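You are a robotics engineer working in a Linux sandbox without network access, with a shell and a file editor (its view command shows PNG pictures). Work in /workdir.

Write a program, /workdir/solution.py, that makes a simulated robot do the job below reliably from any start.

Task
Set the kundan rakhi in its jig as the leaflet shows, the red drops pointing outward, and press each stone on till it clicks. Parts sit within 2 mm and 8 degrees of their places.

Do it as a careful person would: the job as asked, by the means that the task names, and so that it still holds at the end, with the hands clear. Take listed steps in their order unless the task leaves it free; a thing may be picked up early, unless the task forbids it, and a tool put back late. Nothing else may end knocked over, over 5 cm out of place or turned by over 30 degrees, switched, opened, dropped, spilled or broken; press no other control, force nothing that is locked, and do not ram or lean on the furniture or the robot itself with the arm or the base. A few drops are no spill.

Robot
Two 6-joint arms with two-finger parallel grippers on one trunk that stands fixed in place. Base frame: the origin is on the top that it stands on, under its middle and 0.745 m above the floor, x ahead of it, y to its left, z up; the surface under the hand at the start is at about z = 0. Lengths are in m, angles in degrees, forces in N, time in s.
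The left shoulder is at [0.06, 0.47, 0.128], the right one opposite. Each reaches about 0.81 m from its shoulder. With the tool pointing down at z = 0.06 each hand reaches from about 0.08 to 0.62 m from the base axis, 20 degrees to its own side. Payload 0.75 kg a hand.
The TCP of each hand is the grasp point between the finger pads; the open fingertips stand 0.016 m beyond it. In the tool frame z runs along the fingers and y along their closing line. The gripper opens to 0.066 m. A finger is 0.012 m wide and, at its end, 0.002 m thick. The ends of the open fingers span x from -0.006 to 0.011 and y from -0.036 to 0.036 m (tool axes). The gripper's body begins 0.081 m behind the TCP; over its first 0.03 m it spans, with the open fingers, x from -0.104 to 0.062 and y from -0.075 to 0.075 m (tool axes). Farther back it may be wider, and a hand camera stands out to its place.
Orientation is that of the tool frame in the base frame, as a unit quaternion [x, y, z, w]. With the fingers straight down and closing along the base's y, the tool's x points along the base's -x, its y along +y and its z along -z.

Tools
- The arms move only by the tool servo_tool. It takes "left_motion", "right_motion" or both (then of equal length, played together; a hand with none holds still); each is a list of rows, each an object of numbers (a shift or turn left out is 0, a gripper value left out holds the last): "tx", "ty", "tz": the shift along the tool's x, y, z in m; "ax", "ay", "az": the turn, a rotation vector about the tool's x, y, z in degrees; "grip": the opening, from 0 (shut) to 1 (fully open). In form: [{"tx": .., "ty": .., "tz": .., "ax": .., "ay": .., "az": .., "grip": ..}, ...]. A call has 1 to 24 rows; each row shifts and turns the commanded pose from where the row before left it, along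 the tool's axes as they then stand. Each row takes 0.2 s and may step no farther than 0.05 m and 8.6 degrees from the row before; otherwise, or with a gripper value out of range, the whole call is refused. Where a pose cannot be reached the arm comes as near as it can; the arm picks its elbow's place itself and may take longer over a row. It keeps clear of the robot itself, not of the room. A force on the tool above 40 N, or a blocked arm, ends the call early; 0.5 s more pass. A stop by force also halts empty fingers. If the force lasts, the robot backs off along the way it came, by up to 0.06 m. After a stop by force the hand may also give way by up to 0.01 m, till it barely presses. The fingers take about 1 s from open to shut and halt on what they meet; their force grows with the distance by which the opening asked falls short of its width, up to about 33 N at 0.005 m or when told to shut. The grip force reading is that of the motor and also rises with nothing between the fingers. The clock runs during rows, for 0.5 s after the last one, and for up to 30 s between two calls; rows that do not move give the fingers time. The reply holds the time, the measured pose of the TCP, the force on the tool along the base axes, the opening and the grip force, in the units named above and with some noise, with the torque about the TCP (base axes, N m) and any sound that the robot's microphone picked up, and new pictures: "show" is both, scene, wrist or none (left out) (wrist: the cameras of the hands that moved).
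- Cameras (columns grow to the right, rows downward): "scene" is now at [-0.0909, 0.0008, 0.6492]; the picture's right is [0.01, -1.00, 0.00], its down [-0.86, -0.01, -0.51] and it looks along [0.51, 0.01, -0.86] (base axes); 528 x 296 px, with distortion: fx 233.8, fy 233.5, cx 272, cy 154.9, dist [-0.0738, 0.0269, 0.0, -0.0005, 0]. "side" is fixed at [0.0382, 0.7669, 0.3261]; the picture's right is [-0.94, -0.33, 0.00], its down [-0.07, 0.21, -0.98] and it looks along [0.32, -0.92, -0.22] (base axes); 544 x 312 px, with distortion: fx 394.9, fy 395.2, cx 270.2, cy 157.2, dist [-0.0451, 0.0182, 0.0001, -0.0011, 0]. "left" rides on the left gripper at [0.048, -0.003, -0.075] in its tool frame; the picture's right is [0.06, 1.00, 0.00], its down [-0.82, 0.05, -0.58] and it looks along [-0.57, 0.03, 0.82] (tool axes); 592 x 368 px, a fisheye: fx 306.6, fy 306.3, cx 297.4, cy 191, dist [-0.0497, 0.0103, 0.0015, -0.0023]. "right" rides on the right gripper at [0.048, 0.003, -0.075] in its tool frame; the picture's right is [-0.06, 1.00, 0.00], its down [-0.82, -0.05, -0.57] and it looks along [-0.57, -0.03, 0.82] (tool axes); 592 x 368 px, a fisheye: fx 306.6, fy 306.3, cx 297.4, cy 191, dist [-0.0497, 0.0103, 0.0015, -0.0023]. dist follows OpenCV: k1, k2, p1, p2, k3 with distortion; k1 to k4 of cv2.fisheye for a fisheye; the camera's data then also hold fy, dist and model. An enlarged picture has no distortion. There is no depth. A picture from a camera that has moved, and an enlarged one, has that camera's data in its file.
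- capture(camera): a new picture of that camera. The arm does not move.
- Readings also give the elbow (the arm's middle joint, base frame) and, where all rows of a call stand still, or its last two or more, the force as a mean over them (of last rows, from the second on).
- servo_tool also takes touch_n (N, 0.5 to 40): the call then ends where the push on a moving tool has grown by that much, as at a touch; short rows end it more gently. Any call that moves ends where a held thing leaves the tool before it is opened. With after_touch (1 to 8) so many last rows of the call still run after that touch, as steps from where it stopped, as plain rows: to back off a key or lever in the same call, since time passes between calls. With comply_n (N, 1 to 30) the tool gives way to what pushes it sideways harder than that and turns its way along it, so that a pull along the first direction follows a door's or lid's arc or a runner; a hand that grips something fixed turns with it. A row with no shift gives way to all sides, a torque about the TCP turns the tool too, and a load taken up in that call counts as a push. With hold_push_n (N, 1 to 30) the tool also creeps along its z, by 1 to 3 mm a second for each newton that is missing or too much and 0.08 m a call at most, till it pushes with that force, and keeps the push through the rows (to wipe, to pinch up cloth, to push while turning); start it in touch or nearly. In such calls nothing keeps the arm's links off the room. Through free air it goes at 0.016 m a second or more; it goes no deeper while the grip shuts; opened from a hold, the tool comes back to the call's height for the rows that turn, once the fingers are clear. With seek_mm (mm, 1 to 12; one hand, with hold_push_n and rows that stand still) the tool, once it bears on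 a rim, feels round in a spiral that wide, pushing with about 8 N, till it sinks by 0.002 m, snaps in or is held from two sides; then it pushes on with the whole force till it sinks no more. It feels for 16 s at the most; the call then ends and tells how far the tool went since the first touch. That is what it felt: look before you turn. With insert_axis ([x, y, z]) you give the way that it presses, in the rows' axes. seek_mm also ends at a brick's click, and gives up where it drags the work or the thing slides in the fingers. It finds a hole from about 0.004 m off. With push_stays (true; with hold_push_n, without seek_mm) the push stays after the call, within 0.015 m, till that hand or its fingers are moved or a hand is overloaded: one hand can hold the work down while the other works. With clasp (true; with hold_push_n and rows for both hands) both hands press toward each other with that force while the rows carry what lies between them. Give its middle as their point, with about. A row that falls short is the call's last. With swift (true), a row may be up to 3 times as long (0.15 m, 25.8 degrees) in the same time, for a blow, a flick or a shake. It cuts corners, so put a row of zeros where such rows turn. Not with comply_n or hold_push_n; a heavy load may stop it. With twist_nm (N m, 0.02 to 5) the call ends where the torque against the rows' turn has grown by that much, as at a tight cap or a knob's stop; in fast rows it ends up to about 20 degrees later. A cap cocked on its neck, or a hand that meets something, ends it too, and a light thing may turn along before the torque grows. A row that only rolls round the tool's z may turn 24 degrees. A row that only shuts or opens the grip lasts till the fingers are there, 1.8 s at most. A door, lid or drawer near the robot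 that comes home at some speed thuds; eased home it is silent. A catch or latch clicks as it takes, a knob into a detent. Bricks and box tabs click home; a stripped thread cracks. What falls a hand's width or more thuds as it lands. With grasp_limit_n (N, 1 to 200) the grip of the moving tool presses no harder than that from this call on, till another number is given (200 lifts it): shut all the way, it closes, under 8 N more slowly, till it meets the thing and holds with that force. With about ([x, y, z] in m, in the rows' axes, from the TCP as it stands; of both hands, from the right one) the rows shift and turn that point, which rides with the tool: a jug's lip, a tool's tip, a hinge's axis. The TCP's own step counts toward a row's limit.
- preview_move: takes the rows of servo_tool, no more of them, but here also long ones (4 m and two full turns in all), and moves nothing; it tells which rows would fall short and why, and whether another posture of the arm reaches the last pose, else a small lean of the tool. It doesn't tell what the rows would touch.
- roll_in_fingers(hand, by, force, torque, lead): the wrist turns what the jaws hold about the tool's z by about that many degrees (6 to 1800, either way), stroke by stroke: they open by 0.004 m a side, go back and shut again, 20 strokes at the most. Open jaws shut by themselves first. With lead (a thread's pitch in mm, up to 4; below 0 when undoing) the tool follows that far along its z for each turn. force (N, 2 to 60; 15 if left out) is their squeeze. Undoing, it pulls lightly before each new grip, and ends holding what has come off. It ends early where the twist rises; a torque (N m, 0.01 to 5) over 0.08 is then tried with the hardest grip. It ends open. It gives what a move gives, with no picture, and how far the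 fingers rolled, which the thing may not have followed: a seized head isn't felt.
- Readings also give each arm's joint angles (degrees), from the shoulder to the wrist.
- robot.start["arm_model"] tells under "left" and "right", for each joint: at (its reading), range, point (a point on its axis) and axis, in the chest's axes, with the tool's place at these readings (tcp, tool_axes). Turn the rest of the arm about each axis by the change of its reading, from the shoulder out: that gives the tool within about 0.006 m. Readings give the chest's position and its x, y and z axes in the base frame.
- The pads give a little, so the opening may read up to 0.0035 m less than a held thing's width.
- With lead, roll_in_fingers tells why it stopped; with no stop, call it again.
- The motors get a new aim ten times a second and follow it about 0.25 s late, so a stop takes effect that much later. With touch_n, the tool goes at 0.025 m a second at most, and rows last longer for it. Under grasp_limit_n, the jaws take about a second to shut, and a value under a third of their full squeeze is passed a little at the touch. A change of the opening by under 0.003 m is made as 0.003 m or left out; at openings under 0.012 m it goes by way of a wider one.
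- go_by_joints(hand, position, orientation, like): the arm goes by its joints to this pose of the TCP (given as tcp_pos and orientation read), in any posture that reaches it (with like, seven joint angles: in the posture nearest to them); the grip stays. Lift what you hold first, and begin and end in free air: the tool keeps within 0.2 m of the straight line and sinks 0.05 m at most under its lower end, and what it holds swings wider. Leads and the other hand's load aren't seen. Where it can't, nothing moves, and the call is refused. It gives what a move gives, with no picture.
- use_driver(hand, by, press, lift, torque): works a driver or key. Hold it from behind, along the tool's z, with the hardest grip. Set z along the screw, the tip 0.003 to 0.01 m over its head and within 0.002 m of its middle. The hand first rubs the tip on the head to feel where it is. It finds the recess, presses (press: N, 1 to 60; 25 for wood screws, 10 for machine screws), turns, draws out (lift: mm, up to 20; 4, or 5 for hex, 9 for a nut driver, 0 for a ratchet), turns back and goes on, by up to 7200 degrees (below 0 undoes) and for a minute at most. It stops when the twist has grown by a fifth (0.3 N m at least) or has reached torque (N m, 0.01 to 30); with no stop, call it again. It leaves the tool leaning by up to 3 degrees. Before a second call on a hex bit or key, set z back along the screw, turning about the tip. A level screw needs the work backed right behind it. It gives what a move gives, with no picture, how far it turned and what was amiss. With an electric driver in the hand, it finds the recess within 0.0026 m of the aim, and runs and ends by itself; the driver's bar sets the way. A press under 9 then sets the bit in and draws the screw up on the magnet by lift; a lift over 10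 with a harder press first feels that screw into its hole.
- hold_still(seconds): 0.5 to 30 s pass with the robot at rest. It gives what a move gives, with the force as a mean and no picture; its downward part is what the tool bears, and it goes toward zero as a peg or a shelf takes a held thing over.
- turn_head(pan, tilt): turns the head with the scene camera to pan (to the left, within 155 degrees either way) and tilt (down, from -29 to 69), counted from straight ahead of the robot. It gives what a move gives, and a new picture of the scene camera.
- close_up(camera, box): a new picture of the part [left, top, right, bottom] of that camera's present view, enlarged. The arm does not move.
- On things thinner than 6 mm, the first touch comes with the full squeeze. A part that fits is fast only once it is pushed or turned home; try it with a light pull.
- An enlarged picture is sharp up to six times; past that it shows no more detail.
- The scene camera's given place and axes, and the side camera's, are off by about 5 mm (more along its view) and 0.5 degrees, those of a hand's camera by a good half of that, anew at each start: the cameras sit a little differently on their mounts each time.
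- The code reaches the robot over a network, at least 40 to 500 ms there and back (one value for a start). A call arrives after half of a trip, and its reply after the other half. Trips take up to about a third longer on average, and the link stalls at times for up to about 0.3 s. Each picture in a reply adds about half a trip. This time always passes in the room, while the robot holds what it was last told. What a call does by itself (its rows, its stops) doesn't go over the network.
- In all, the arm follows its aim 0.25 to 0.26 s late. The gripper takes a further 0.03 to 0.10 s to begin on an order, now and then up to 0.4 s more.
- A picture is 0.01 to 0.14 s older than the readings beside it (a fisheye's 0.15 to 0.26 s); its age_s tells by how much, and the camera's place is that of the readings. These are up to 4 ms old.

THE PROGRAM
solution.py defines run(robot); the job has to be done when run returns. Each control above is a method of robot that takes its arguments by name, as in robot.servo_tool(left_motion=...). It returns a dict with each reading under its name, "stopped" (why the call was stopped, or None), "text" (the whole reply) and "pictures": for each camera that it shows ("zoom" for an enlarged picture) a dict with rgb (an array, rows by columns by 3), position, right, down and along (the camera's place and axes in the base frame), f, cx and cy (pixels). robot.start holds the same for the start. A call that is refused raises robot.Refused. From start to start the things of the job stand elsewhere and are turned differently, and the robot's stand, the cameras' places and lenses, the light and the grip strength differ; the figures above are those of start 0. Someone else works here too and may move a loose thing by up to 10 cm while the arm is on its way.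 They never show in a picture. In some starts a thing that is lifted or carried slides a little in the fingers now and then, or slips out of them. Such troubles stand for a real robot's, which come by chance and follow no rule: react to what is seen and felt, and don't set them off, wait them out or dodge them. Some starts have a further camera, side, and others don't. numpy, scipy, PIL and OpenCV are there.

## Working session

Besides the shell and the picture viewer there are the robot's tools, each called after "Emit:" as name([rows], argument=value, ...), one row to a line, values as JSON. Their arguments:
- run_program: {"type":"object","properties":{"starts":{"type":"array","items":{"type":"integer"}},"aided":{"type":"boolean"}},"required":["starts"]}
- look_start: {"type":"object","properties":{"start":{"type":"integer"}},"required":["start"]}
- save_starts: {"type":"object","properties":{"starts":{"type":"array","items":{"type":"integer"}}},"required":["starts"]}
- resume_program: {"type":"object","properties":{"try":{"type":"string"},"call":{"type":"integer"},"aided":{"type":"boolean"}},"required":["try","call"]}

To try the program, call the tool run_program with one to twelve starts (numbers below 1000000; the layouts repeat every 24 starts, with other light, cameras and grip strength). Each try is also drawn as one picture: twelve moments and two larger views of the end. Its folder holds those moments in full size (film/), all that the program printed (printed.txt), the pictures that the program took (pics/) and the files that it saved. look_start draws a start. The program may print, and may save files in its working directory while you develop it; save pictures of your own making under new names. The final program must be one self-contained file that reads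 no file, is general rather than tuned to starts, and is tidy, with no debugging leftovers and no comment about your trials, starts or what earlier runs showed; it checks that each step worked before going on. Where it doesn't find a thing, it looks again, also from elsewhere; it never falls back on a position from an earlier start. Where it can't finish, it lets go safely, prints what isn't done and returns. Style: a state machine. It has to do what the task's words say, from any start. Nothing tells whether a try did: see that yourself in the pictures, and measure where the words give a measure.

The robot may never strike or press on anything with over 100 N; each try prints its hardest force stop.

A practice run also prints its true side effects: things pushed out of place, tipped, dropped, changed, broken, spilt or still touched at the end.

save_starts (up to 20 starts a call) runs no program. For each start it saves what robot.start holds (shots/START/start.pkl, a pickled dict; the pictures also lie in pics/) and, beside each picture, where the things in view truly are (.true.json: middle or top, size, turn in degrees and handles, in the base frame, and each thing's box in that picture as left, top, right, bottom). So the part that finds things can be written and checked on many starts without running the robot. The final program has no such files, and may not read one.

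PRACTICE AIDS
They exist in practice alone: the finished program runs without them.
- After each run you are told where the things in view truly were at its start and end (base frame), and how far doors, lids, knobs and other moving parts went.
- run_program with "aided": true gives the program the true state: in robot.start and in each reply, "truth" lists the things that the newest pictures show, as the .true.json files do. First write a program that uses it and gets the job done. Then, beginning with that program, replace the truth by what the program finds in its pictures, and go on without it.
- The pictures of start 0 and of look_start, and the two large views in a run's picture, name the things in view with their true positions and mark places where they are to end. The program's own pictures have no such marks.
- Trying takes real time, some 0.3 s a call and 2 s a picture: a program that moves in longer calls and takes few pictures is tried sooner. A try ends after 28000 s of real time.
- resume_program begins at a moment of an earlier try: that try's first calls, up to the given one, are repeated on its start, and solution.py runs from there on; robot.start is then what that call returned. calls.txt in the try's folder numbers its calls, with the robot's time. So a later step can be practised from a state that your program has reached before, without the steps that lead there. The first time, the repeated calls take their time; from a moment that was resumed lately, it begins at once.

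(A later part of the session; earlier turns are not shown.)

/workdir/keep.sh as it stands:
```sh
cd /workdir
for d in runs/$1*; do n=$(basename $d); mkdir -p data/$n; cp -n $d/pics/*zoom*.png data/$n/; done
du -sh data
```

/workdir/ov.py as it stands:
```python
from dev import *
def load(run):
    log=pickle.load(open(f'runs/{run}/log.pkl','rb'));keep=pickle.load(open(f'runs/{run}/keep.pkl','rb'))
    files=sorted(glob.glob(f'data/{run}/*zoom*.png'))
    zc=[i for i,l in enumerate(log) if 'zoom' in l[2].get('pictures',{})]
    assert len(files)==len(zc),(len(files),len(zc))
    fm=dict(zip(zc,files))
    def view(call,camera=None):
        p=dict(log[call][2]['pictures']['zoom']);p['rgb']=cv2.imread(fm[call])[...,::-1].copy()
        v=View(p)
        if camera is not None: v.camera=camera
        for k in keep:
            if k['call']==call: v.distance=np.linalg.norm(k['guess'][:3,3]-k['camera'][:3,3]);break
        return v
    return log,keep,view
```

Emit:
run_program(starts=[0,1,2,3], aided=true)

```text
start 0: the program ran to its end; ended at 1267 s after 638 calls; force stops 0; side effects: rk disc was pushed out of place; picture: runs/037_start0/film.png
truly, at the start (base frame, m): crystal border middle [0.385, 0.195, 0.023], turned -90.0 degrees; ball chain border middle [0.303, 0.27, 0.023], turned -90.0 degrees; ruby border middle [0.385, 0.27, 0.023], turned -90.0 degrees; centre tile middle [0.315, 0.197, 0.022], turned -90.0 degrees; drop stone middle [0.408, -0.045, 0.024], turned 0.0 degrees; drop stone middle [0.408, -0.125, 0.024], turned 0.0 degrees; drop stone middle [0.364, -0.085, 0.024], turned 0.0 degrees; drop stone middle [0.32, -0.165, 0.024], turned 0.0 degrees; round stone middle [0.405, -0.085, 0.024], turned -90.0 degrees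; round stone middle [0.361, -0.165, 0.024], turned -90.0 degrees; round stone middle [0.317, -0.045, 0.024], turned -90.0 degrees; round stone middle [0.317, -0.125, 0.024], turned -90.0 degrees; round stone middle [0.361, -0.125, 0.024], turned -90.0 degrees; rakhi backing middle [0.298, 0.065, 0.034], turned -90.0 degrees; rakhi tie middle [0.255, 0.169, 0.014]; rakhi board middle [0.323, 0.065, 0.014], turned -90.0 degrees
truly, at the end (base frame, m): crystal border middle [0.346, 0.013, 0.03], turned -135.0 degrees; ball chain border middle [0.348, 0.013, 0.033], turned -48.0 degrees; ruby border middle [0.349, 0.013, 0.035], turned -48.0 degrees; centre tile middle [0.314, 0.144, 0.012], turned 44.0 degrees; drop stone middle [0.358, -0.018, 0.014], turned -23.0 degrees; drop stone middle [0.368, 0.035, 0.025], turned 45.0 degrees; drop stone middle [0.367, -0.009, 0.024], turned -53.0 degrees; drop stone middle [0.321, -0.164, 0.024], turned 0.0 degrees; round stone middle [0.406, -0.084, 0.024], turned -88.0 degrees; round stone middle [0.362, -0.164, 0.024], turned -90.0 degrees; round stone middle [0.318, -0.044, 0.024], turned -90.0 degrees; round stone middle [0.318, -0.124, 0.024], turned -90.0 degrees; round stone middle [0.352, 0.013, 0.044], turned -134.0 degrees; orange t-shirt middle [0.321, 0.505, 0.032], its own corners (two of the hem, then the upper outer ends) [[0.242, 0.5, 0.001], [0.314, 0.508, 0.001], [0.37, 0.406, 0.001], [0.266, 0.581, 0.001]], the middle of its top edge [0.405, 0.482, 0.005], 20% lying open; rakhi tie middle [0.284, 0.093, 0.023]
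FAULT 1 moved 0.68
FAULT 2 way 0.73
Step 2: the ball chain border is not seen in the fingers
FAULT 3 seat 0.93
Step 3: the ruby border is not seen in the fingers
FAULT 4 near 0.99
Step 4: the centre tile is not seen in the fingers
FLIPPED 4
FAULT 5 moved 0.36
Step 5: the white stone is not on its stand
FAULT 6 way 0.15
Step 6: the red drop stone is not seen in the fingers
FAULT 7 lift 0.61
Step 7: the red drop stone is not seen in the fingers
FAULT 8 way 0.24
Step 8: the red drop stone is not seen in the fingers
Step 8: the backing is not seen
Step 8: the backing is not seen
Step 8: the backing is not seen
Step 8: the backing is not seen
Step 8: the hand does not get to its place
Step 8: the hand does not get to its place
Step 8: the hand does not get to its place
Step 8: the hand does not get to its place
Step 8: the hand does not get to its place
Step 8: stopped in row 5 (right hand): the held thing left the tool; the commanded pose is now the measured one
Step 8: the red drop stone is not between the fingers
Not done: red drop stone, red drop stone, green stone, green stone, green stone, green stone

start 1: the program ran to its end; ended at 908 s after 335 calls; force stops 0; side effects: none; picture: runs/037_start1/film.png
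truly, at the start (base frame, m): crystal border middle [0.385, 0.145, 0.023], turned -90.0 degrees; ball chain border middle [0.303, 0.22, 0.023], turned -90.0 degrees; ruby border middle [0.385, 0.22, 0.023], turned -90.0 degrees; centre tile middle [0.315, 0.147, 0.022], turned -90.0 degrees; drop stone middle [0.408, -0.095, 0.024], turned 0.0 degrees; drop stone middle [0.408, -0.175, 0.024], turned 0.0 degrees; drop stone middle [0.364, -0.135, 0.024], turned 0.0 degrees; drop stone middle [0.32, -0.215, 0.024], turned 0.0 degrees; round stone middle [0.405, -0.135, 0.024], turned -90.0 degrees; round stone middle [0.361, -0.215, 0.024], turned -90.0 degrees; round stone middle [0.317, -0.095, 0.024], turned -90.0 degrees; round stone middle [0.317, -0.175, 0.024], turned -90.0 degrees; round stone middle [0.361, -0.175, 0.024], turned -90.0 degrees; rakhi backing middle [0.298, 0.015, 0.034], turned -90.0 degrees; rakhi tie middle [0.255, 0.119, 0.014]; rakhi board middle [0.323, 0.015, 0.014], turned -90.0 degrees
truly, at the end (base frame, m): crystal border middle [0.314, -0.002, 0.032], turned -45.0 degrees; ball chain border middle [0.31, 0.0, 0.037], turned -44.0 degrees; ruby border middle [0.309, 0.002, 0.041], turned -135.0 degrees; centre tile middle [0.315, 0.147, 0.022], turned -90.0 degrees; drop stone middle [0.408, -0.095, 0.024], turned 0.0 degrees; drop stone middle [0.408, -0.175, 0.024], turned 0.0 degrees; drop stone middle [0.364, -0.135, 0.024], turned 0.0 degrees; drop stone middle [0.32, -0.215, 0.024], turned 0.0 degrees; round stone middle [0.405, -0.135, 0.024], turned -90.0 degrees; round stone middle [0.361, -0.215, 0.024], turned -90.0 degrees; round stone middle [0.317, -0.095, 0.024], turned -90.0 degrees; round stone middle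 [0.317, -0.175, 0.024], turned -90.0 degrees; round stone middle [0.361, -0.175, 0.024], turned -90.0 degrees; orange t-shirt middle [0.321, 0.454, 0.032], its own corners (two of the hem, then the upper outer ends) [[0.242, 0.45, 0.001], [0.314, 0.458, 0.001], [0.37, 0.356, 0.001], [0.266, 0.531, 0.001]], the middle of its top edge [0.405, 0.432, 0.005], 20% lying open; rakhi tie middle [0.271, 0.104, 0.016]
FAULT 1 seat 0.24
FAULT 2 near 0.18
Step 2: the ball chain border is not seen in the fingers
FAULT 3 seat 0.57
Step 3: the ruby border is not seen in the fingers
Step 3: the fingers did not close on the ruby border
Step 3: the fingers did not close on the ruby border
Step 3: the fingers did not close on the ruby border
Step 3: the fingers did not close on the ruby border
Step 3: the fingers did not close on the ruby border
Step 3: the fingers did not close on the ruby border
Step 3: the fingers did not close on the ruby border
Step 3: the fingers did not close on the ruby border
Step 3: the fingers did not close on the ruby border
Step 3: the fingers did not close on the ruby border
Step 3: stopped in row 3 (left hand): the held thing left the tool; the commanded pose is now the measured one
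Not done: ruby border, centre tile, white stone, red drop stone, red drop stone, red drop stone, red drop stone, green stone, green stone, green stone, green stone

start 2: the program ran to its end; ended at 2181 s after 1070 calls; force stops 0; side effects: rk disc was pushed out of place; picture: runs/037_start2/film.png
truly, at the start (base frame, m): crystal border middle [0.385, 0.195, 0.023], turned -90.0 degrees; ball chain border middle [0.303, 0.27, 0.023], turned -90.0 degrees; ruby border middle [0.385, 0.27, 0.023], turned -90.0 degrees; centre tile middle [0.315, 0.197, 0.022], turned -90.0 degrees; drop stone middle [0.408, -0.045, 0.024], turned 0.0 degrees; drop stone middle [0.408, -0.125, 0.024], turned 0.0 degrees; drop stone middle [0.364, -0.085, 0.024], turned 0.0 degrees; drop stone middle [0.32, -0.165, 0.024], turned 0.0 degrees; round stone middle [0.405, -0.085, 0.024], turned -90.0 degrees; round stone middle [0.361, -0.165, 0.024], turned -90.0 degrees; round stone middle [0.317, -0.045, 0.024], turned -90.0 degrees; round stone middle [0.317, -0.125, 0.024], turned -90.0 degrees; round stone middle [0.361, -0.125, 0.024], turned -90.0 degrees; rakhi backing middle [0.298, 0.065, 0.034], turned -90.0 degrees; rakhi tie middle [0.255, 0.169, 0.014]; rakhi board middle [0.323, 0.065, 0.014], turned -90.0 degrees
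truly, at the end (base frame, m): crystal border middle [0.361, 0.003, 0.024], turned 167.0 degrees; ball chain border middle [0.361, 0.002, 0.027], turned 167.0 degrees; ruby border middle [0.361, 0.002, 0.03], turned 76.0 degrees; centre tile middle [0.362, 0.002, 0.033], turned 167.0 degrees; drop stone middle [0.39, -0.004, 0.021], turned -13.0 degrees; drop stone middle [0.353, -0.027, 0.023], turned -104.0 degrees; drop stone middle [0.232, 0.037, 0.014], turned -82.0 degrees; drop stone middle [0.331, 0.01, 0.031], turned 164.0 degrees; round stone middle [0.406, -0.084, 0.024], turned -104.0 degrees; round stone middle [0.362, -0.165, 0.024], turned -90.0 degrees; round stone middle [0.318, -0.045, 0.024], turned -90.0 degrees; round stone middle [0.318, -0.125, 0.024], turned -90.0 degrees; round stone middle [0.362, 0.001, 0.039], turned -148.0 degrees; orange t-shirt middle [0.321, 0.505, 0.032], its own corners (two of the hem, then the upper outer ends) [[0.242, 0.5, 0.001], [0.314, 0.508, 0.001], [0.37, 0.406, 0.001], [0.266, 0.581, 0.001]], the middle of its top edge [0.405, 0.482, 0.005], 20% lying open
FAULT 1 way 0.99
Step 1: the crystal border is not seen in the fingers
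FAULT 2 near 0.58
Step 2: the ball chain border is not seen in the fingers
FAULT 3 lift 0.61
Step 3: the ruby border is not seen in the fingers
FAULT 4 near 0.12
Step 4: the centre tile is not seen in the fingers
FAULT 5 near 0.96
Step 5: the white stone is not seen in the fingers
FAULT 6 way 0.11
Step 6: the red drop stone is not seen in the fingers
Step 6: the hand does not get to its place
FAULT 7 moved 0.86
Step 7: the red drop stone is not on its stand
FAULT 8 near 0.5
Step 8: the red drop stone is not seen in the fingers
Step 9: the red drop stone is not on its stand
Step 9: the fingers did not close on the red drop stone
FAULT 9 lift 0.54
Step 9: the red drop stone is not seen in the fingers
Step 9: the backing is not seen
Step 9: the red drop stone did not click
Step 9: the backing is not seen
Step 9: the backing is not seen
Step 9: the red drop stone is not between the fingers
Step 9: the backing is not seen
Step 9: the backing is not seen
Step 9: the backing is not seen
Step 9: the backing is not seen
Step 9: the hand does not get to its place
Not done: red drop stone, green stone, green stone, green stone, green stone

start 3: the program ran to its end; ended at 2579 s after 368 calls; force stops 0; side effects: none; picture: runs/037_start3/film.png
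truly, at the start (base frame, m): crystal border middle [0.385, 0.195, 0.023], turned -90.0 degrees; ball chain border middle [0.303, 0.27, 0.023], turned -90.0 degrees; ruby border middle [0.385, 0.27, 0.023], turned -90.0 degrees; centre tile middle [0.315, 0.197, 0.022], turned -90.0 degrees; drop stone middle [0.408, -0.045, 0.024], turned 0.0 degrees; drop stone middle [0.408, -0.125, 0.024], turned 0.0 degrees; drop stone middle [0.364, -0.085, 0.024], turned 0.0 degrees; drop stone middle [0.32, -0.165, 0.024], turned 0.0 degrees; round stone middle [0.405, -0.085, 0.024], turned -90.0 degrees; round stone middle [0.361, -0.165, 0.024], turned -90.0 degrees; round stone middle [0.317, -0.045, 0.024], turned -90.0 degrees; round stone middle [0.317, -0.125, 0.024], turned -90.0 degrees; round stone middle [0.361, -0.125, 0.024], turned -90.0 degrees; rakhi backing middle [0.298, 0.065, 0.034], turned -90.0 degrees; rakhi tie middle [0.255, 0.169, 0.014]; rakhi board middle [0.323, 0.065, 0.014], turned -90.0 degrees
truly, at the end (base frame, m): crystal border middle [0.299, 0.062, 0.034], turned -133.0 degrees; ball chain border middle [0.298, 0.065, 0.033], turned -133.0 degrees; ruby border middle [0.385, 0.27, 0.023], turned -90.0 degrees; centre tile middle [0.315, 0.197, 0.022], turned -90.0 degrees; drop stone middle [0.408, -0.045, 0.024], turned 0.0 degrees; drop stone middle [0.408, -0.125, 0.024], turned 0.0 degrees; drop stone middle [0.364, -0.085, 0.024], turned 0.0 degrees; drop stone middle [0.32, -0.165, 0.024], turned 0.0 degrees; round stone middle [0.405, -0.085, 0.024], turned -90.0 degrees; round stone middle [0.361, -0.165, 0.024], turned -90.0 degrees; round stone middle [0.317, -0.045, 0.024], turned -90.0 degrees; round stone middle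 [0.317, -0.125, 0.024], turned -90.0 degrees; round stone middle [0.361, -0.125, 0.024], turned -90.0 degrees; orange t-shirt middle [0.321, 0.504, 0.032], its own corners (two of the hem, then the upper outer ends) [[0.242, 0.5, 0.001], [0.314, 0.508, 0.001], [0.37, 0.406, 0.001], [0.266, 0.581, 0.001]], the middle of its top edge [0.405, 0.482, 0.005], 20% lying open; rakhi tie middle [0.257, 0.168, 0.014]; rakhi leaflet middle [0.571, 0.125, 0.133], turned -92.0 degrees
FAULT 1 moved 0.0
FAULT 2 seat 0.89
Step 2: the backing is not seen
Step 2: the fingers did not close on the ball chain border
Step 2: the fingers did not close on the ball chain border
Step 2: the fingers did not close on the ball chain border
Step 2: the fingers did not close on the ball chain border
Step 2: the fingers did not close on the ball chain border
Step 2: the fingers did not close on the ball chain border
Step 2: the fingers did not close on the ball chain border
Step 2: the fingers did not close on the ball chain border
Step 2: the fingers did not close on the ball chain border
Step 2: the fingers did not close on the ball chain border
Step 2: the ball chain border is not between the fingers
Not done: ball chain border, ruby border, centre tile, white stone, red drop stone, red drop stone, red drop stone, red drop stone, green stone, green stone, green stone, green stone
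```

```bash
cd /workdir && sh keep.sh 037 && grep -v "creep\|calibrate " runs/037_start3/notes.txt | cut -c1-150 | head -90
```

```text
1.5G	data
[0 0s] survey 0 crystal border
[8 8s]   jig [295.6   62.36  19.  ] 25
[8 8s] choose 0 crystal border
[8 8s]   plan left 2.0 2.8 [380.3  190.85  19.  ] tilt 0
[35 78s]    fingers [ 0.04 -0.23 -1.13 -0.03  0.08  0.26] 0.87 116
[37 80s]    fingers [ 0.31 -0.04 -0.74  0.17 -0.16  0.4 ] 0.82 197
[37 80s]   offsets [ 0.22 -0.03 -0.08 -1.14  1.86  0.78] mount [-0.75  0.61  1.78  0.1   0.11 -0.26] B [293.54  66.57  26.93   0.    -0.     0.44]
[37 80s] choose 0 crystal border
[37 80s]   plan left 0.0 2.8 [380.3  190.85  19.  ] tilt 0
[37 80s] locate 0 crystal border
[39 84s]    locate [ 2.1   1.52  0.01 -0.01 -0.35  0.05] 0.73 470
[39 84s] take 0 crystal border
[41 86s]    take/correct_part [-0.12 -0.04 -0.09 -0.   -0.9  -0.09] 0.73 779
[46 92s]   settled 1 [-3.12 -2.7   0.39] [ 0.56  0.63 -0.4 ] 446
[47 92s]    take/correct_part [ 0.05  0.06  0.21  0.07 -0.76 -0.02] 0.77 804
[48 94s]    width -1.3 sunk 0.6
[48 94s] bring 0 crystal border
[48 94s] FAULT moved 0.0
[52 100s]    bring/bring/held [-0.09 -0.05  0.35 -0.17 -0.35  0.27] 0.65 642
[53 100s]    bring/bring/backing [-0.15 -0.07 -0.37  0.04 -0.12  0.19] 0.94 235
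[61 110s]   settled 1.3 [ 0.22  0.98 -2.49] [ 0.37 -0.35 -0.3 ] 497
[62 110s]    bring/bring/held [-0.15 -0.25 -0.17  0.17 -0.04 -0.02] 0.68 680
[62 110s]    hover [ 0.34 -0.25  5.08  0.45 -0.01 -0.04]
[62 110s] lower 0 crystal border
[70 117s]    lowered [-0.58 -0.17  1.27  0.55  0.23 -0.13] 3.1
[70 117s] release 0 crystal border
[73 121s] inspect 0 crystal border
[74 121s]    inspect/seated/backing [ 0.24 -0.2   0.23  0.19 -0.11 -0.07] 0.88 276
[75 121s]    inspect/seated [ 0.04 -0.18 -0.12  0.05 -0.45 -0.15] 0.69 738
[75 121s]    SEATED [0.18 0.15]
[75 121s] choose 1 ball chain border
[75 121s]   plan left 0.0 0.2 [299.95 264.77  19.  ] tilt 0
[75 121s] locate 1 ball chain border
[77 125s]    locate [ 0.2   2.82 -0.12 -0.33 -0.29 -0.17] 0.85 451
[77 125s] take 1 ball chain border
[79 128s]    take/correct_part [-0.4   0.07  0.25 -0.58  0.42  0.04] 0.66 484
[83 132s]   settled 1 [-0.38 -0.84 -1.16] [-0.23 -0.45 -0.39] 331
[84 132s]    take/correct_part [-0.17 -0.01 -0.1  -1.3  -0.04 -0.11] 0.69 501
[85 135s]    width -1.0 sunk 1.1
[85 135s] bring 1 ball chain border
[85 135s] FAULT seat 0.89
[92 146s]    bring/bring/held [ 0.39  0.75  0.37  0.64 -5.    0.7 ] 0.53 120
[94 148s]    bring/bring/held [ 0.1   0.03 -0.51  0.39 -1.27  0.08] 0.6 125
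[95 148s]    bring/bring/backing [ 2.72  2.63 -0.14  0.05 -0.02  5.77] 0.31 67
[96 148s]    bring/bring/backing [2.9  2.87 1.84 0.   0.08 5.83] 0.35 61
[96 148s] SETBACK the backing is not seen
[96 148s] recover 1 ball chain border
[99 154s] search 1 ball chain border
[103 190s]    search/search [-2.81 -0.76 10.62 -2.97 -1.66 44.96] 0.6 336
[103 190s] TRUTH [0.299, 0.063, 0.034] 2
[103 190s] TRUTH [0.299, 0.063, 0.034] 2
[103 190s] TRUTH [0.299, 0.063, 0.034] 2
[103 190s] TRUTH [0.299, 0.063, 0.034] 2
[103 190s] take 1 ball chain border
[103 190s]    fallen [ 1.86 -1.67  3.62 -0.14  0.18 44.42] lean 0 cost 2.2 clearance -0.8 tilt 8
[105 224s]    take/correct_part [-0.2   0.09  0.45 -2.33 -0.07  0.08] 0.76 406
[108 228s]   settled 1 [-0.94  1.01 -0.34] [ 0.6  -0.07  0.19] 459
[109 228s]    take/correct_part [-0.36 -0.07  0.65 -2.61 -0.05 -0.03] 0.78 428
[110 230s] SETBACK the fingers did not close on the ball chain border
[110 230s] recover 1 ball chain border
[112 233s] search 1 ball chain border
[116 268s]    search/search [-3.02 -0.71 10.83 -6.99 -7.66 45.11] 0.52 293
[116 268s] TRUTH [0.299, 0.063, 0.034] 2
[116 268s] TRUTH [0.299, 0.063, 0.034] 2
[116 268s] TRUTH [0.299, 0.063, 0.034] 2
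[116 268s] TRUTH [0.299, 0.063, 0.034] 2
[116 268s] take 1 ball chain border
[116 268s]    fallen [ 2.1  -2.03  3.84 -7.16 -7.44 44.58] lean 10 cost 9.3 clearance -2.9 tilt 8
[118 303s]    take/correct_part [-0.56 -0.81  0.52 -2.07  1.88  1.21] 0.56 186
[126 312s]   settled 1.3 [-0.19 -0.52 -0.83] [0.43 0.57 0.28] 422
[127 312s]    take/correct_part [ 0.79  0.4  -0.57  2.43  0.2  -0.24] 0.47 161
[128 314s] SETBACK the fingers did not close on the ball chain border
[128 314s] recover 1 ball chain border
[130 317s] search 1 ball chain border
[134 354s]    search/search [-2.42 -0.62 12.42  2.93 -4.07 47.1 ] 0.49 266
[136 386s]    search/search [ -2.71  -0.29   3.77 -21.38  -6.74  43.54] 0.19 102
[138 419s]    search/search [  1.44   4.87   5.97  11.2  -22.67  46.89] 0.2 104
[138 419s] TRUTH [0.299, 0.064, 0.034] 2
[138 419s] TRUTH [0.299, 0.064, 0.034] 2
[138 419s] TRUTH [0.299, 0.064, 0.034] 2
[138 419s] TRUTH [0.299, 0.064, 0.034] 2
[138 419s] TRUTH [0.299, 0.064, 0.034] 2
[138 419s] TRUTH [0.299, 0.064, 0.034] 2
[138 419s] TRUTH [0.299, 0.064, 0.034] 2
[138 419s] TRUTH [0.299, 0.064, 0.034] 2
[138 419s] search 1 ball chain border
[142 477s]    search/search [-2.   -0.58 10.56 -2.6  -2.69 46.78] 0.53 284
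[142 477s] TRUTH [0.299, 0.064, 0.034] 2
[142 477s] TRUTH [0.299, 0.064, 0.034] 2
[142 477s] TRUTH [0.299, 0.064, 0.034] 2
```

```bash
cd /workdir && grep -v "creep\|calibrate \|TRUTH" runs/037_start1/notes.txt | cut -c1-150 | sed -n '/FAULT seat 0.57/,$p' | head -60
```

```text
[139 277s] FAULT seat 0.57
[146 287s]    bring/bring/held [-0.87  0.11  0.58 -1.43 -1.17 -0.03] 0.21 95
[147 287s]    bring/bring/held [-8.17  3.76 -1.58  0.05 -1.59 -0.15] 0.23 97
[147 287s] SETBACK the ruby border is not seen in the fingers
[147 287s] recover 2 ruby border
[150 293s] search 2 ruby border
[154 317s]    search/search [-2.97 -0.61 12.88  0.94 -0.31 46.15] 0.72 460
[154 317s] take 2 ruby border
[154 317s]    fallen [ 0.16  0.52  5.88 -0.18 -0.13 46.1 ] lean 0 cost 9.6 clearance -1.5 tilt 16
[157 336s]    take/correct_part [-0.18 -0.    0.13  0.89  0.57 -0.42] 0.75 415
[162 342s]   settled 1 [-0.04 -1.8   3.47] [ 0.26 -0.43  0.38] 511
[163 342s]    take/correct_part [-0.   -0.06  0.27  0.59  0.47  0.01] 0.7 386
[164 345s]    width -1.4 sunk -1.0
[166 346s]    take/correct_part [-0.58  0.22 -0.12  0.52  0.5  -0.59] 0.7 387
[170 351s]   settled 1 [-0.01  0.57 -2.08] [ 0.19  0.18 -0.47] 512
[171 351s]    take/correct_part [ 0.01  0.29 -1.05  0.67  0.52 -0.07] 0.7 384
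[172 353s] SETBACK the fingers did not close on the ruby border
[172 353s] recover 2 ruby border
[174 356s] search 2 ruby border
[179 386s]    search/search [-2.9  -0.44 12.27  0.32 -2.1  44.84] 0.7 440
[179 386s] take 2 ruby border
[179 386s]    fallen [ 0.17  0.23  5.27 -0.17 -0.13 44.8 ] lean 0 cost 19.8 clearance -2.3 tilt 24
[181 408s]    take/correct_part [-0.74 -0.01  0.33 -0.24  0.22 -0.16] 0.59 318
[188 417s]   settled 1.3 [ 0.32  0.47 -0.64] [ 0.79 -0.43  0.08] 446
[189 417s]    take/correct_part [-0.1  -0.28 -0.01 -0.87  0.54 -0.18] 0.62 317
[190 419s] SETBACK the fingers did not close on the ruby border
[190 419s] recover 2 ruby border
[192 422s] search 2 ruby border
[196 448s]    search/search [-2.87 -1.76 12.45 -0.12 -0.85 44.98] 0.77 457
[196 448s] take 2 ruby border
[196 448s]    fallen [ 1.04 -1.29  5.45 -0.17 -0.13 44.93] lean 0 cost 12.0 clearance -1.8 tilt 12
[199 474s]    take/correct_part [-0.2   0.41  0.13 -0.15  1.22  0.02] 0.74 585
[206 483s]   settled 1.3 [-1.32  0.63 -4.14] [0.6  0.69 0.27] 544
[207 483s]    take/correct_part [ 0.15 -0.24  0.51 -0.81  0.89  0.11] 0.74 574
[208 485s] SETBACK the fingers did not close on the ruby border
[208 485s] recover 2 ruby border
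[210 488s] search 2 ruby border
[215 513s]    search/search [-3.51 -0.45 12.64 -0.32 -0.54 45.04] 0.72 473
[215 513s] take 2 ruby border
[215 513s]    fallen [ 0.51 -0.3   5.65 -0.17 -0.13 44.99] lean 0 cost 11.3 clearance -1.6 tilt 12
[217 530s]    take/correct_part [-0.46 -0.09  0.46 -0.04 -0.15  0.04] 0.72 422
[220 534s]   settled 1 [-0.09 -1.75  2.73] [ 0.1   0.87 -0.12] 541
[221 534s]    take/correct_part [-0.32 -0.06  0.62 -0.05 -0.05  0.01] 0.71 420
[222 536s] SETBACK the fingers did not close on the ruby border
[222 536s] recover 2 ruby border
[224 539s] search 2 ruby border
[228 561s]    search/search [-3.52 -0.31 12.73 -0.12 -1.04 45.01] 0.71 470
[228 561s] take 2 ruby border
[228 561s]    fallen [ 0.29  0.04  5.73 -0.17 -0.13 44.97] lean 0 cost 14.5 clearance -1.6 tilt 16
[231 582s]    take/correct_part [-0.52 -0.26  0.22  0.17 -0.24 -0.  ] 0.63 457
[237 590s]   settled 1.3 [1.14 0.06 0.73] [0.3  0.3  0.64] 468
[238 590s]    take/correct_part [-0.07  0.09  0.15  0.18 -0.18  0.  ] 0.63 437
[239 592s] SETBACK the fingers did not close on the ruby border
[239 592s] recover 2 ruby border
[241 595s] search 2 ruby border
[246 624s]    search/search [-3.88 -0.47 12.58 -0.15 -0.41 44.8 ] 0.79 503
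[246 624s] take 2 ruby border
[246 624s]    fallen [ 0.14 -0.03  5.58 -0.17 -0.13 44.76] lean 0 cost 17.5 clearance -1.9 tilt 20
[248 646s]    take/correct_part [-0.17  0.13 -0.06  0.36  0.43  0.07] 0.56 401
[258 658s]   settled 1.3 [ 0.51  0.95 -1.84] [-0.17 -0.41 -0.45] 507
```

```bash
cd /workdir && grep -v "creep\|calibrate \|TRUTH" runs/037_start0/notes.txt | cut -c1-150 | sed -n '/FAULT way 0.24/,$p' | head -26;  grep -v "creep\|calibrate \|TRUTH" runs/037_start2/notes.txt | cut -c1-150 | sed -n '/choose 8/,$p' | head -60
```

```text
[476 1001s] FAULT way 0.24
[484 1019s]    bring/bring/held [-0.12 -0.21  0.01  0.   -0.   -8.2 ] 0.02 1
[485 1019s]    bring/bring/held [ -2.17   9.1    0.23   0.     0.   -36.  ] 0.0 0
[485 1019s] SETBACK the red drop stone is not seen in the fingers
[485 1019s] recover 7 red drop stone
[488 1026s] search 7 red drop stone
[492 1034s]    search/search [-3.31  5.64  8.79  1.11 -0.91 49.83] 0.82 137
[492 1034s] take 7 red drop stone
[492 1034s]    fallen [20.25 19.65  1.15 -0.46  1.26 43.7 ] lean 0 cost 10.3 clearance 2.5 tilt 20
[494 1042s]    take/correct_part [-0.3   0.22  0.19  0.3  -0.37  0.13] 0.86 166
[500 1051s]   settled 1.3 [ 3.59 -1.87 -1.56] [ 0.14  0.14 -0.29] 562
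[501 1051s]    take/correct_part [ 0.04  0.03 -0.2  -0.13 -0.88  1.48] 0.75 137
[502 1053s]    width -1.0 sunk 0.9
[502 1053s] bring 7 red drop stone
[505 1059s]    bring/bring/held [-0.03  0.06  0.09 -0.44 -1.52 -1.52] 0.65 148
[506 1059s]    bring/bring/backing [ 4.38  2.31 -0.58  0.04  0.04  1.82] 0.11 28
[507 1059s]    bring/bring/backing [-0.45 10.48  5.2  -0.53 -0.4   0.47] 0.09 25
[507 1059s] SETBACK the backing is not seen
[507 1059s] recover 7 red drop stone
[507 1059s] bring 7 red drop stone
[510 1065s]    bring/bring/held [ 0.44 -0.04 -0.43  0.02 -0.1  -0.14] 0.61 149
[511 1065s]    bring/bring/backing [ 5.58  0.6  -1.12  0.04 -0.05  1.05] 0.09 24
[512 1065s]    bring/bring/backing [-8.55  8.92  4.77 -0.11  0.11 -5.58] 0.09 25
[512 1065s] SETBACK the backing is not seen
[512 1065s] recover 7 red drop stone
[512 1065s] bring 7 red drop stone
[739 1683s] choose 8 red drop stone
[739 1683s]   plan right 1.4 0.7 [413.64 -48.39  19.  ] tilt 4
[739 1683s] locate 8 red drop stone
[742 1693s]    locate [  -1.54   -1.5     0.03    0.06    0.03 -101.27] 0.17 30
[742 1693s] SETBACK the red drop stone is not on its stand
[742 1693s] recover 8 red drop stone
[742 1693s] search 8 red drop stone
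[747 1704s]    search/search [ 0.38  0.53 -1.19  0.27  3.09 18.64] 0.43 97
[749 1711s]    search/search [   4.41  -13.27    4.22   -1.93    0.49 -120.39] 0.16 41
[749 1711s] search 8 red drop stone
[753 1720s]    search/search [ -0.06   0.61  -2.02  -1.58   3.16 -34.09] 0.45 103
[755 1727s]    search/search [   3.67  -14.31    4.19   -2.37    1.07 -120.4 ] 0.16 42
[757 1734s]    search/search [  4.4    1.31 -16.39  -0.5    3.54 -24.6 ] 0.18 37
[757 1734s] search 8 red drop stone
[761 1742s]    search/search [  -7.93   -5.44    7.3     0.08   -2.54 -164.7 ] 0.3 56
[763 1746s]    search/search [  1.61   8.29 -10.96   3.02   0.82 163.46] 0.32 49
[765 1751s]    search/search [ -0.76  -1.87   6.71  -0.34   0.21 -48.46] 0.82 138
[765 1751s] take 8 red drop stone
[765 1751s]    fallen [ 19.87 -20.64  -0.1   -0.11  -0.39 -47.33] lean 0 cost 9.4 clearance -1.9 tilt 16
[767 1758s]    take/correct_part [ 0.45  0.26  1.73 -0.08  1.07  1.54] 0.49 105
[783 1774s]   settled 1.6 [ 0.63 -0.69 -0.19] [-0.73  0.34  0.62] 567
[784 1774s]    take/correct_part [ 0.49 -0.31 -0.25  0.2   0.07 -2.03] 0.48 93
[785 1776s] SETBACK the fingers did not close on the red drop stone
[785 1776s] recover 8 red drop stone
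[788 1780s] search 8 red drop stone
[792 1789s]    search/search [11.52 -6.71  1.1   2.24 -2.06 74.18] 0.38 48
[794 1795s]    search/search [ -5.22 -11.87  12.6    2.2    0.05 105.01] 0.35 67
[796 1800s]    search/search [ 4.6   9.85 18.97  1.2   3.25 14.1 ] 0.37 66
[796 1800s] search 8 red drop stone
[800 1808s]    search/search [ 9.23 -6.13  2.25 -6.53 -3.91 73.79] 0.36 45
[802 1812s]    search/search [  -0.11    1.64   14.83   -0.66    1.16 -105.33] 0.22 33
[804 1816s]    search/search [-0.9  12.05 -7.74  0.39 -3.19 14.4 ] 0.3 47
[804 1816s] search 8 red drop stone
[808 1825s]    search/search [-12.13   5.77   4.07   4.91  -1.18 105.52] 0.27 38
[810 1829s]    search/search [-3.26 -6.87  7.42  0.46  0.99 74.15] 0.34 48
[812 1834s]    search/search [   6.59    8.72   11.91    0.31   -4.16 -166.2 ] 0.31 43
[812 1834s] search 8 red drop stone
[816 1842s]    search/search [  0.5   -0.09  -1.94  -1.64   3.28 -34.62] 0.45 103
[818 1849s]    search/search [   3.94  -14.28   16.76   -1.83    0.5  -120.39] 0.16 45
[820 1856s]    search/search [  4.53   0.98 -15.92  -1.44   4.05 -19.14] 0.19 39
[820 1856s] search 8 red drop stone
[825 1868s]    search/search [ -1.77   6.09  13.94   0.17  -0.85 -74.31] 0.17 26
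[827 1874s]    search/search [-12.65 -12.59  12.53  -0.5    6.92 103.74] 0.39 58
[829 1878s]    search/search [   9.67    1.2    -2.15    0.37   -1.8  -165.17] 0.33 55
[829 1878s] search 8 red drop stone
[833 1886s]    search/search [ -3.37   2.9   -9.44   0.58   2.69 -80.57] 0.83 180
[833 1886s] take 8 red drop stone
[833 1886s]    fallen [-68.61 -26.26 -16.68  -0.    -0.43 -79.45] lean 0 cost 0.3 clearance 2.9 tilt 4
[835 1892s]    take/correct_part [ 0.19 -0.3  -0.13 -0.21 -0.11 -0.41] 0.73 237
[841 1898s]   settled 1 [ 0.9   0.6  -0.27] [ 0.02  0.22 -0.24] 531
[842 1898s]    take/correct_part [ 0.05 -0.06 -0.2  -0.13  0.1  -0.03] 0.68 222
[843 1900s]    width -1.0 sunk 0.2
[843 1900s] bring 8 red drop stone
[843 1900s] FAULT lift 0.54
[849 1909s]    bring/bring/held [  0.02   0.37  -0.06  -0.03   0.06 -14.45] 0.11 7
[850 1909s]    bring/bring/held [-0.5  -0.22  0.18 -0.49  0.74 -9.34] 0.19 6
[850 1909s] SETBACK the red drop stone is not seen in the fingers
[850 1909s] recover 8 red drop stone
[853 1914s] search 8 red drop stone
[857 1921s]    search/search [  2.69 -11.29   3.3    4.92  -2.68  74.15] 0.45 65
```

```bash
cd /workdir && cat v5.py; python3 v5.py 037_start3:92 037_start3:95 037_start3:103 037_start3:109 037_start1:163 037_start1:171; python3 - <<'E'
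import pickle
for run,cs in (('037_start3',[88,89,90,91,93,110,128]),('037_start1',[164,172,190,208,222,239])):
    log=pickle.load(open(f'runs/{run}/log.pkl','rb'))
    print([(c,log[c][2].get('left_width')) for c in cs])
E
```

```text
from ov import *
import t7
ims=[]
for spec in sys.argv[1:]:
    run,call,*n=spec.split(':');call=int(call);n=int(n[0]) if n else 0
    log,keep,view=load(run)
    k=[k for k in keep if k['call']==call][n]
    kind=LEAFLET[k['step']][0]
    v=view(call,k['camera']);ar=t7.scene(k)
    f=find_shape(v,kind.shape,k['guess'],spread(2,(.5,.5,3)),3,around=ar)
    for rise in (-3,-2,-1,0,1,2,3,4):
        g=find_shape(v,kind.shape,k['guess'],spread(3,(3,3,3)),3,rises=(rise,),around=ar);print(spec,rise,deg(vector_of(inverse(k['guess'])@g.pose)),round(g.support,2))
    im=draw(v,moved(kind.shape,f.pose)+untraced(ar),z=1.7)
    for b in v.beads.data: cv2.circle(im,tuple(((b+.5)*1.7).astype(int)),1,(0,0,0),-1)
    c=(v.project(f.pose[:3,3])*1.7).astype(int).clip(350,1006-350)
    im=im[c[1]-350:c[1]+350,c[0]-350:c[0]+350].copy()
    cv2.putText(im,f"{spec} {k['tag']} {f.support:.2f}",(5,20),0,.6,(255,255,255),2)
    ims.append(im)
while len(ims)%2: ims.append(ims[0]*0)
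cv2.imwrite('pics/v1.png',np.vstack([np.hstack(ims[i:i+2]) for i in range(0,len(ims),2)]))
037_start3:92 -3 [ 1.98  0.11 -5.71 -3.16 -3.57 -0.23] 0.73
037_start3:92 -2 [ 2.    0.11 -5.75 -3.02 -3.66 -0.2 ] 0.74
037_start3:92 -1 [ 0.29  0.93  0.78 -3.22 -5.16 -0.17] 0.47
037_start3:92 0 [ 0.37  0.76  0.54  0.97 -5.39  0.75] 0.53
037_start3:92 1 [ 0.51  1.36  0.09 -0.13 -6.    0.52] 0.53
037_start3:92 2 [ 0.03  0.86  1.33 -1.85 -3.38  0.11] 0.51
037_start3:92 3 [ 0.04  0.85  1.31 -1.86 -3.37  0.1 ] 0.51
037_start3:92 4 [-1.08  1.2   4.18 -0.89  1.    0.29] 0.44
037_start3:95 -3 [-0.96  0.07 -0.41  0.05  0.02 -0.74] 0.18
037_start3:95 -2 [-1.67  0.81  0.01 -0.07  0.05  1.28] 0.18
037_start3:95 -1 [-1.26 -0.05 -1.47  0.27  0.58  0.14] 0.21
037_start3:95 0 [-1.56  1.18  1.35 -0.29  0.75  0.51] 0.19
037_start3:95 1 [-0.24 -1.27  1.4  -0.42  0.13  0.46] 0.23
037_start3:95 2 [ 1.84 -1.16  0.15  0.46  0.15 -0.76] 0.19
037_start3:95 3 [ 2.52 -1.58  1.56  0.98 -0.41 -0.09] 0.19
037_start3:95 4 [-1.56  0.65  0.57 -0.11 -0.24  1.91] 0.15
037_start3:103 -3 [ 0.86  0.25 -3.    0.    0.    0.  ] 0.0
037_start3:103 -2 [ 0.58  0.17 -2.    0.    0.    0.  ] 0.0
037_start3:103 -1 [ 0.29  0.08 -1.    0.    0.    0.  ] 0.0
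037_start3:103 0 [-0.  0.  0.  0.  0.  0.] 0.0
037_start3:103 1 [-0.29 -0.08  1.    0.    0.    0.  ] 0.0
037_start3:103 2 [-0.58 -0.17  2.    0.    0.    0.  ] 0.0
037_start3:103 3 [ 1.83  3.38  1.46 -1.5  -0.26 -0.48] 0.0
037_start3:103 4 [-3.31  0.3   0.43 -1.23 -0.8  -0.36] 0.0
037_start3:109 -3 [-0.52 -0.48 -1.92  2.65 -1.07  0.53] 0.6
037_start3:109 -2 [-0.85 -0.07  0.42 -1.79  0.17 -0.03] 0.66
037_start3:109 -1 [-0.36 -0.12  0.57 -2.81 -0.05 -0.03] 0.77
037_start3:109 0 [-0.36 -0.12  0.57 -2.82 -0.06 -0.03] 0.78
037_start3:109 1 [-0.36 -0.12  0.57 -2.81 -0.06 -0.03] 0.77
037_start3:109 2 [-0.36 -0.12  0.57 -2.81 -0.06 -0.03] 0.77
037_start3:109 3 [-0.36 -0.12  0.57 -2.8  -0.05 -0.03] 0.77
037_start3:109 4 [-0.36 -0.11  0.59 -2.77 -0.07 -0.02] 0.78
037_start1:163 -3 [-0.38 -0.11  0.04  0.17 -1.02  0.12] 0.44
037_start1:163 -2 [-0.02 -0.06  0.26  0.64  0.49 -0.01] 0.72
037_start1:163 -1 [-0.02 -0.06  0.25  0.64  0.51  0.01] 0.72
037_start1:163 0 [-0.02 -0.06  0.26  0.64  0.5   0.  ] 0.72
037_start1:163 1 [-0.02 -0.06  0.25  0.65  0.51 -0.  ] 0.72
037_start1:163 2 [-0.02 -0.06  0.25  0.64  0.51 -0.  ] 0.72
037_start1:163 3 [-0.01 -0.06  0.26  0.65  0.49 -0.01] 0.72
037_start1:163 4 [ 0.   -0.06  0.28  0.69  0.46 -0.02] 0.72
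037_start1:171 -3 [-0.06  0.28 -1.07  0.66  0.04 -0.09] 0.63
037_start1:171 -2 [-0.03  0.29 -1.08  0.69  0.6  -0.07] 0.76
037_start1:171 -1 [-0.02  0.29 -1.07  0.69  0.6  -0.07] 0.76
037_start1:171 0 [-0.02  0.29 -1.07  0.69  0.59 -0.07] 0.76
037_start1:171 1 [-0.    0.29 -1.05  0.68  0.57 -0.07] 0.76
037_start1:171 2 [ 0.02  0.29 -1.03  0.68  0.55 -0.07] 0.75
037_start1:171 3 [ 0.03  0.29 -1.02  0.66  0.53 -0.06] 0.75
037_start1:171 4 [ 0.34  0.32 -0.69  0.44  0.19  0.01] 0.65
[(88, 0.0386), (89, 0.0032), (90, 0.0032), (91, 0.0032), (93, 0.0032), (110, 0.0429), (128, 0.0429)]
[(164, 0.0246), (172, 0.0332), (190, 0.0332), (208, 0.0332), (222, 0.0332), (239, 0.0332)]
```

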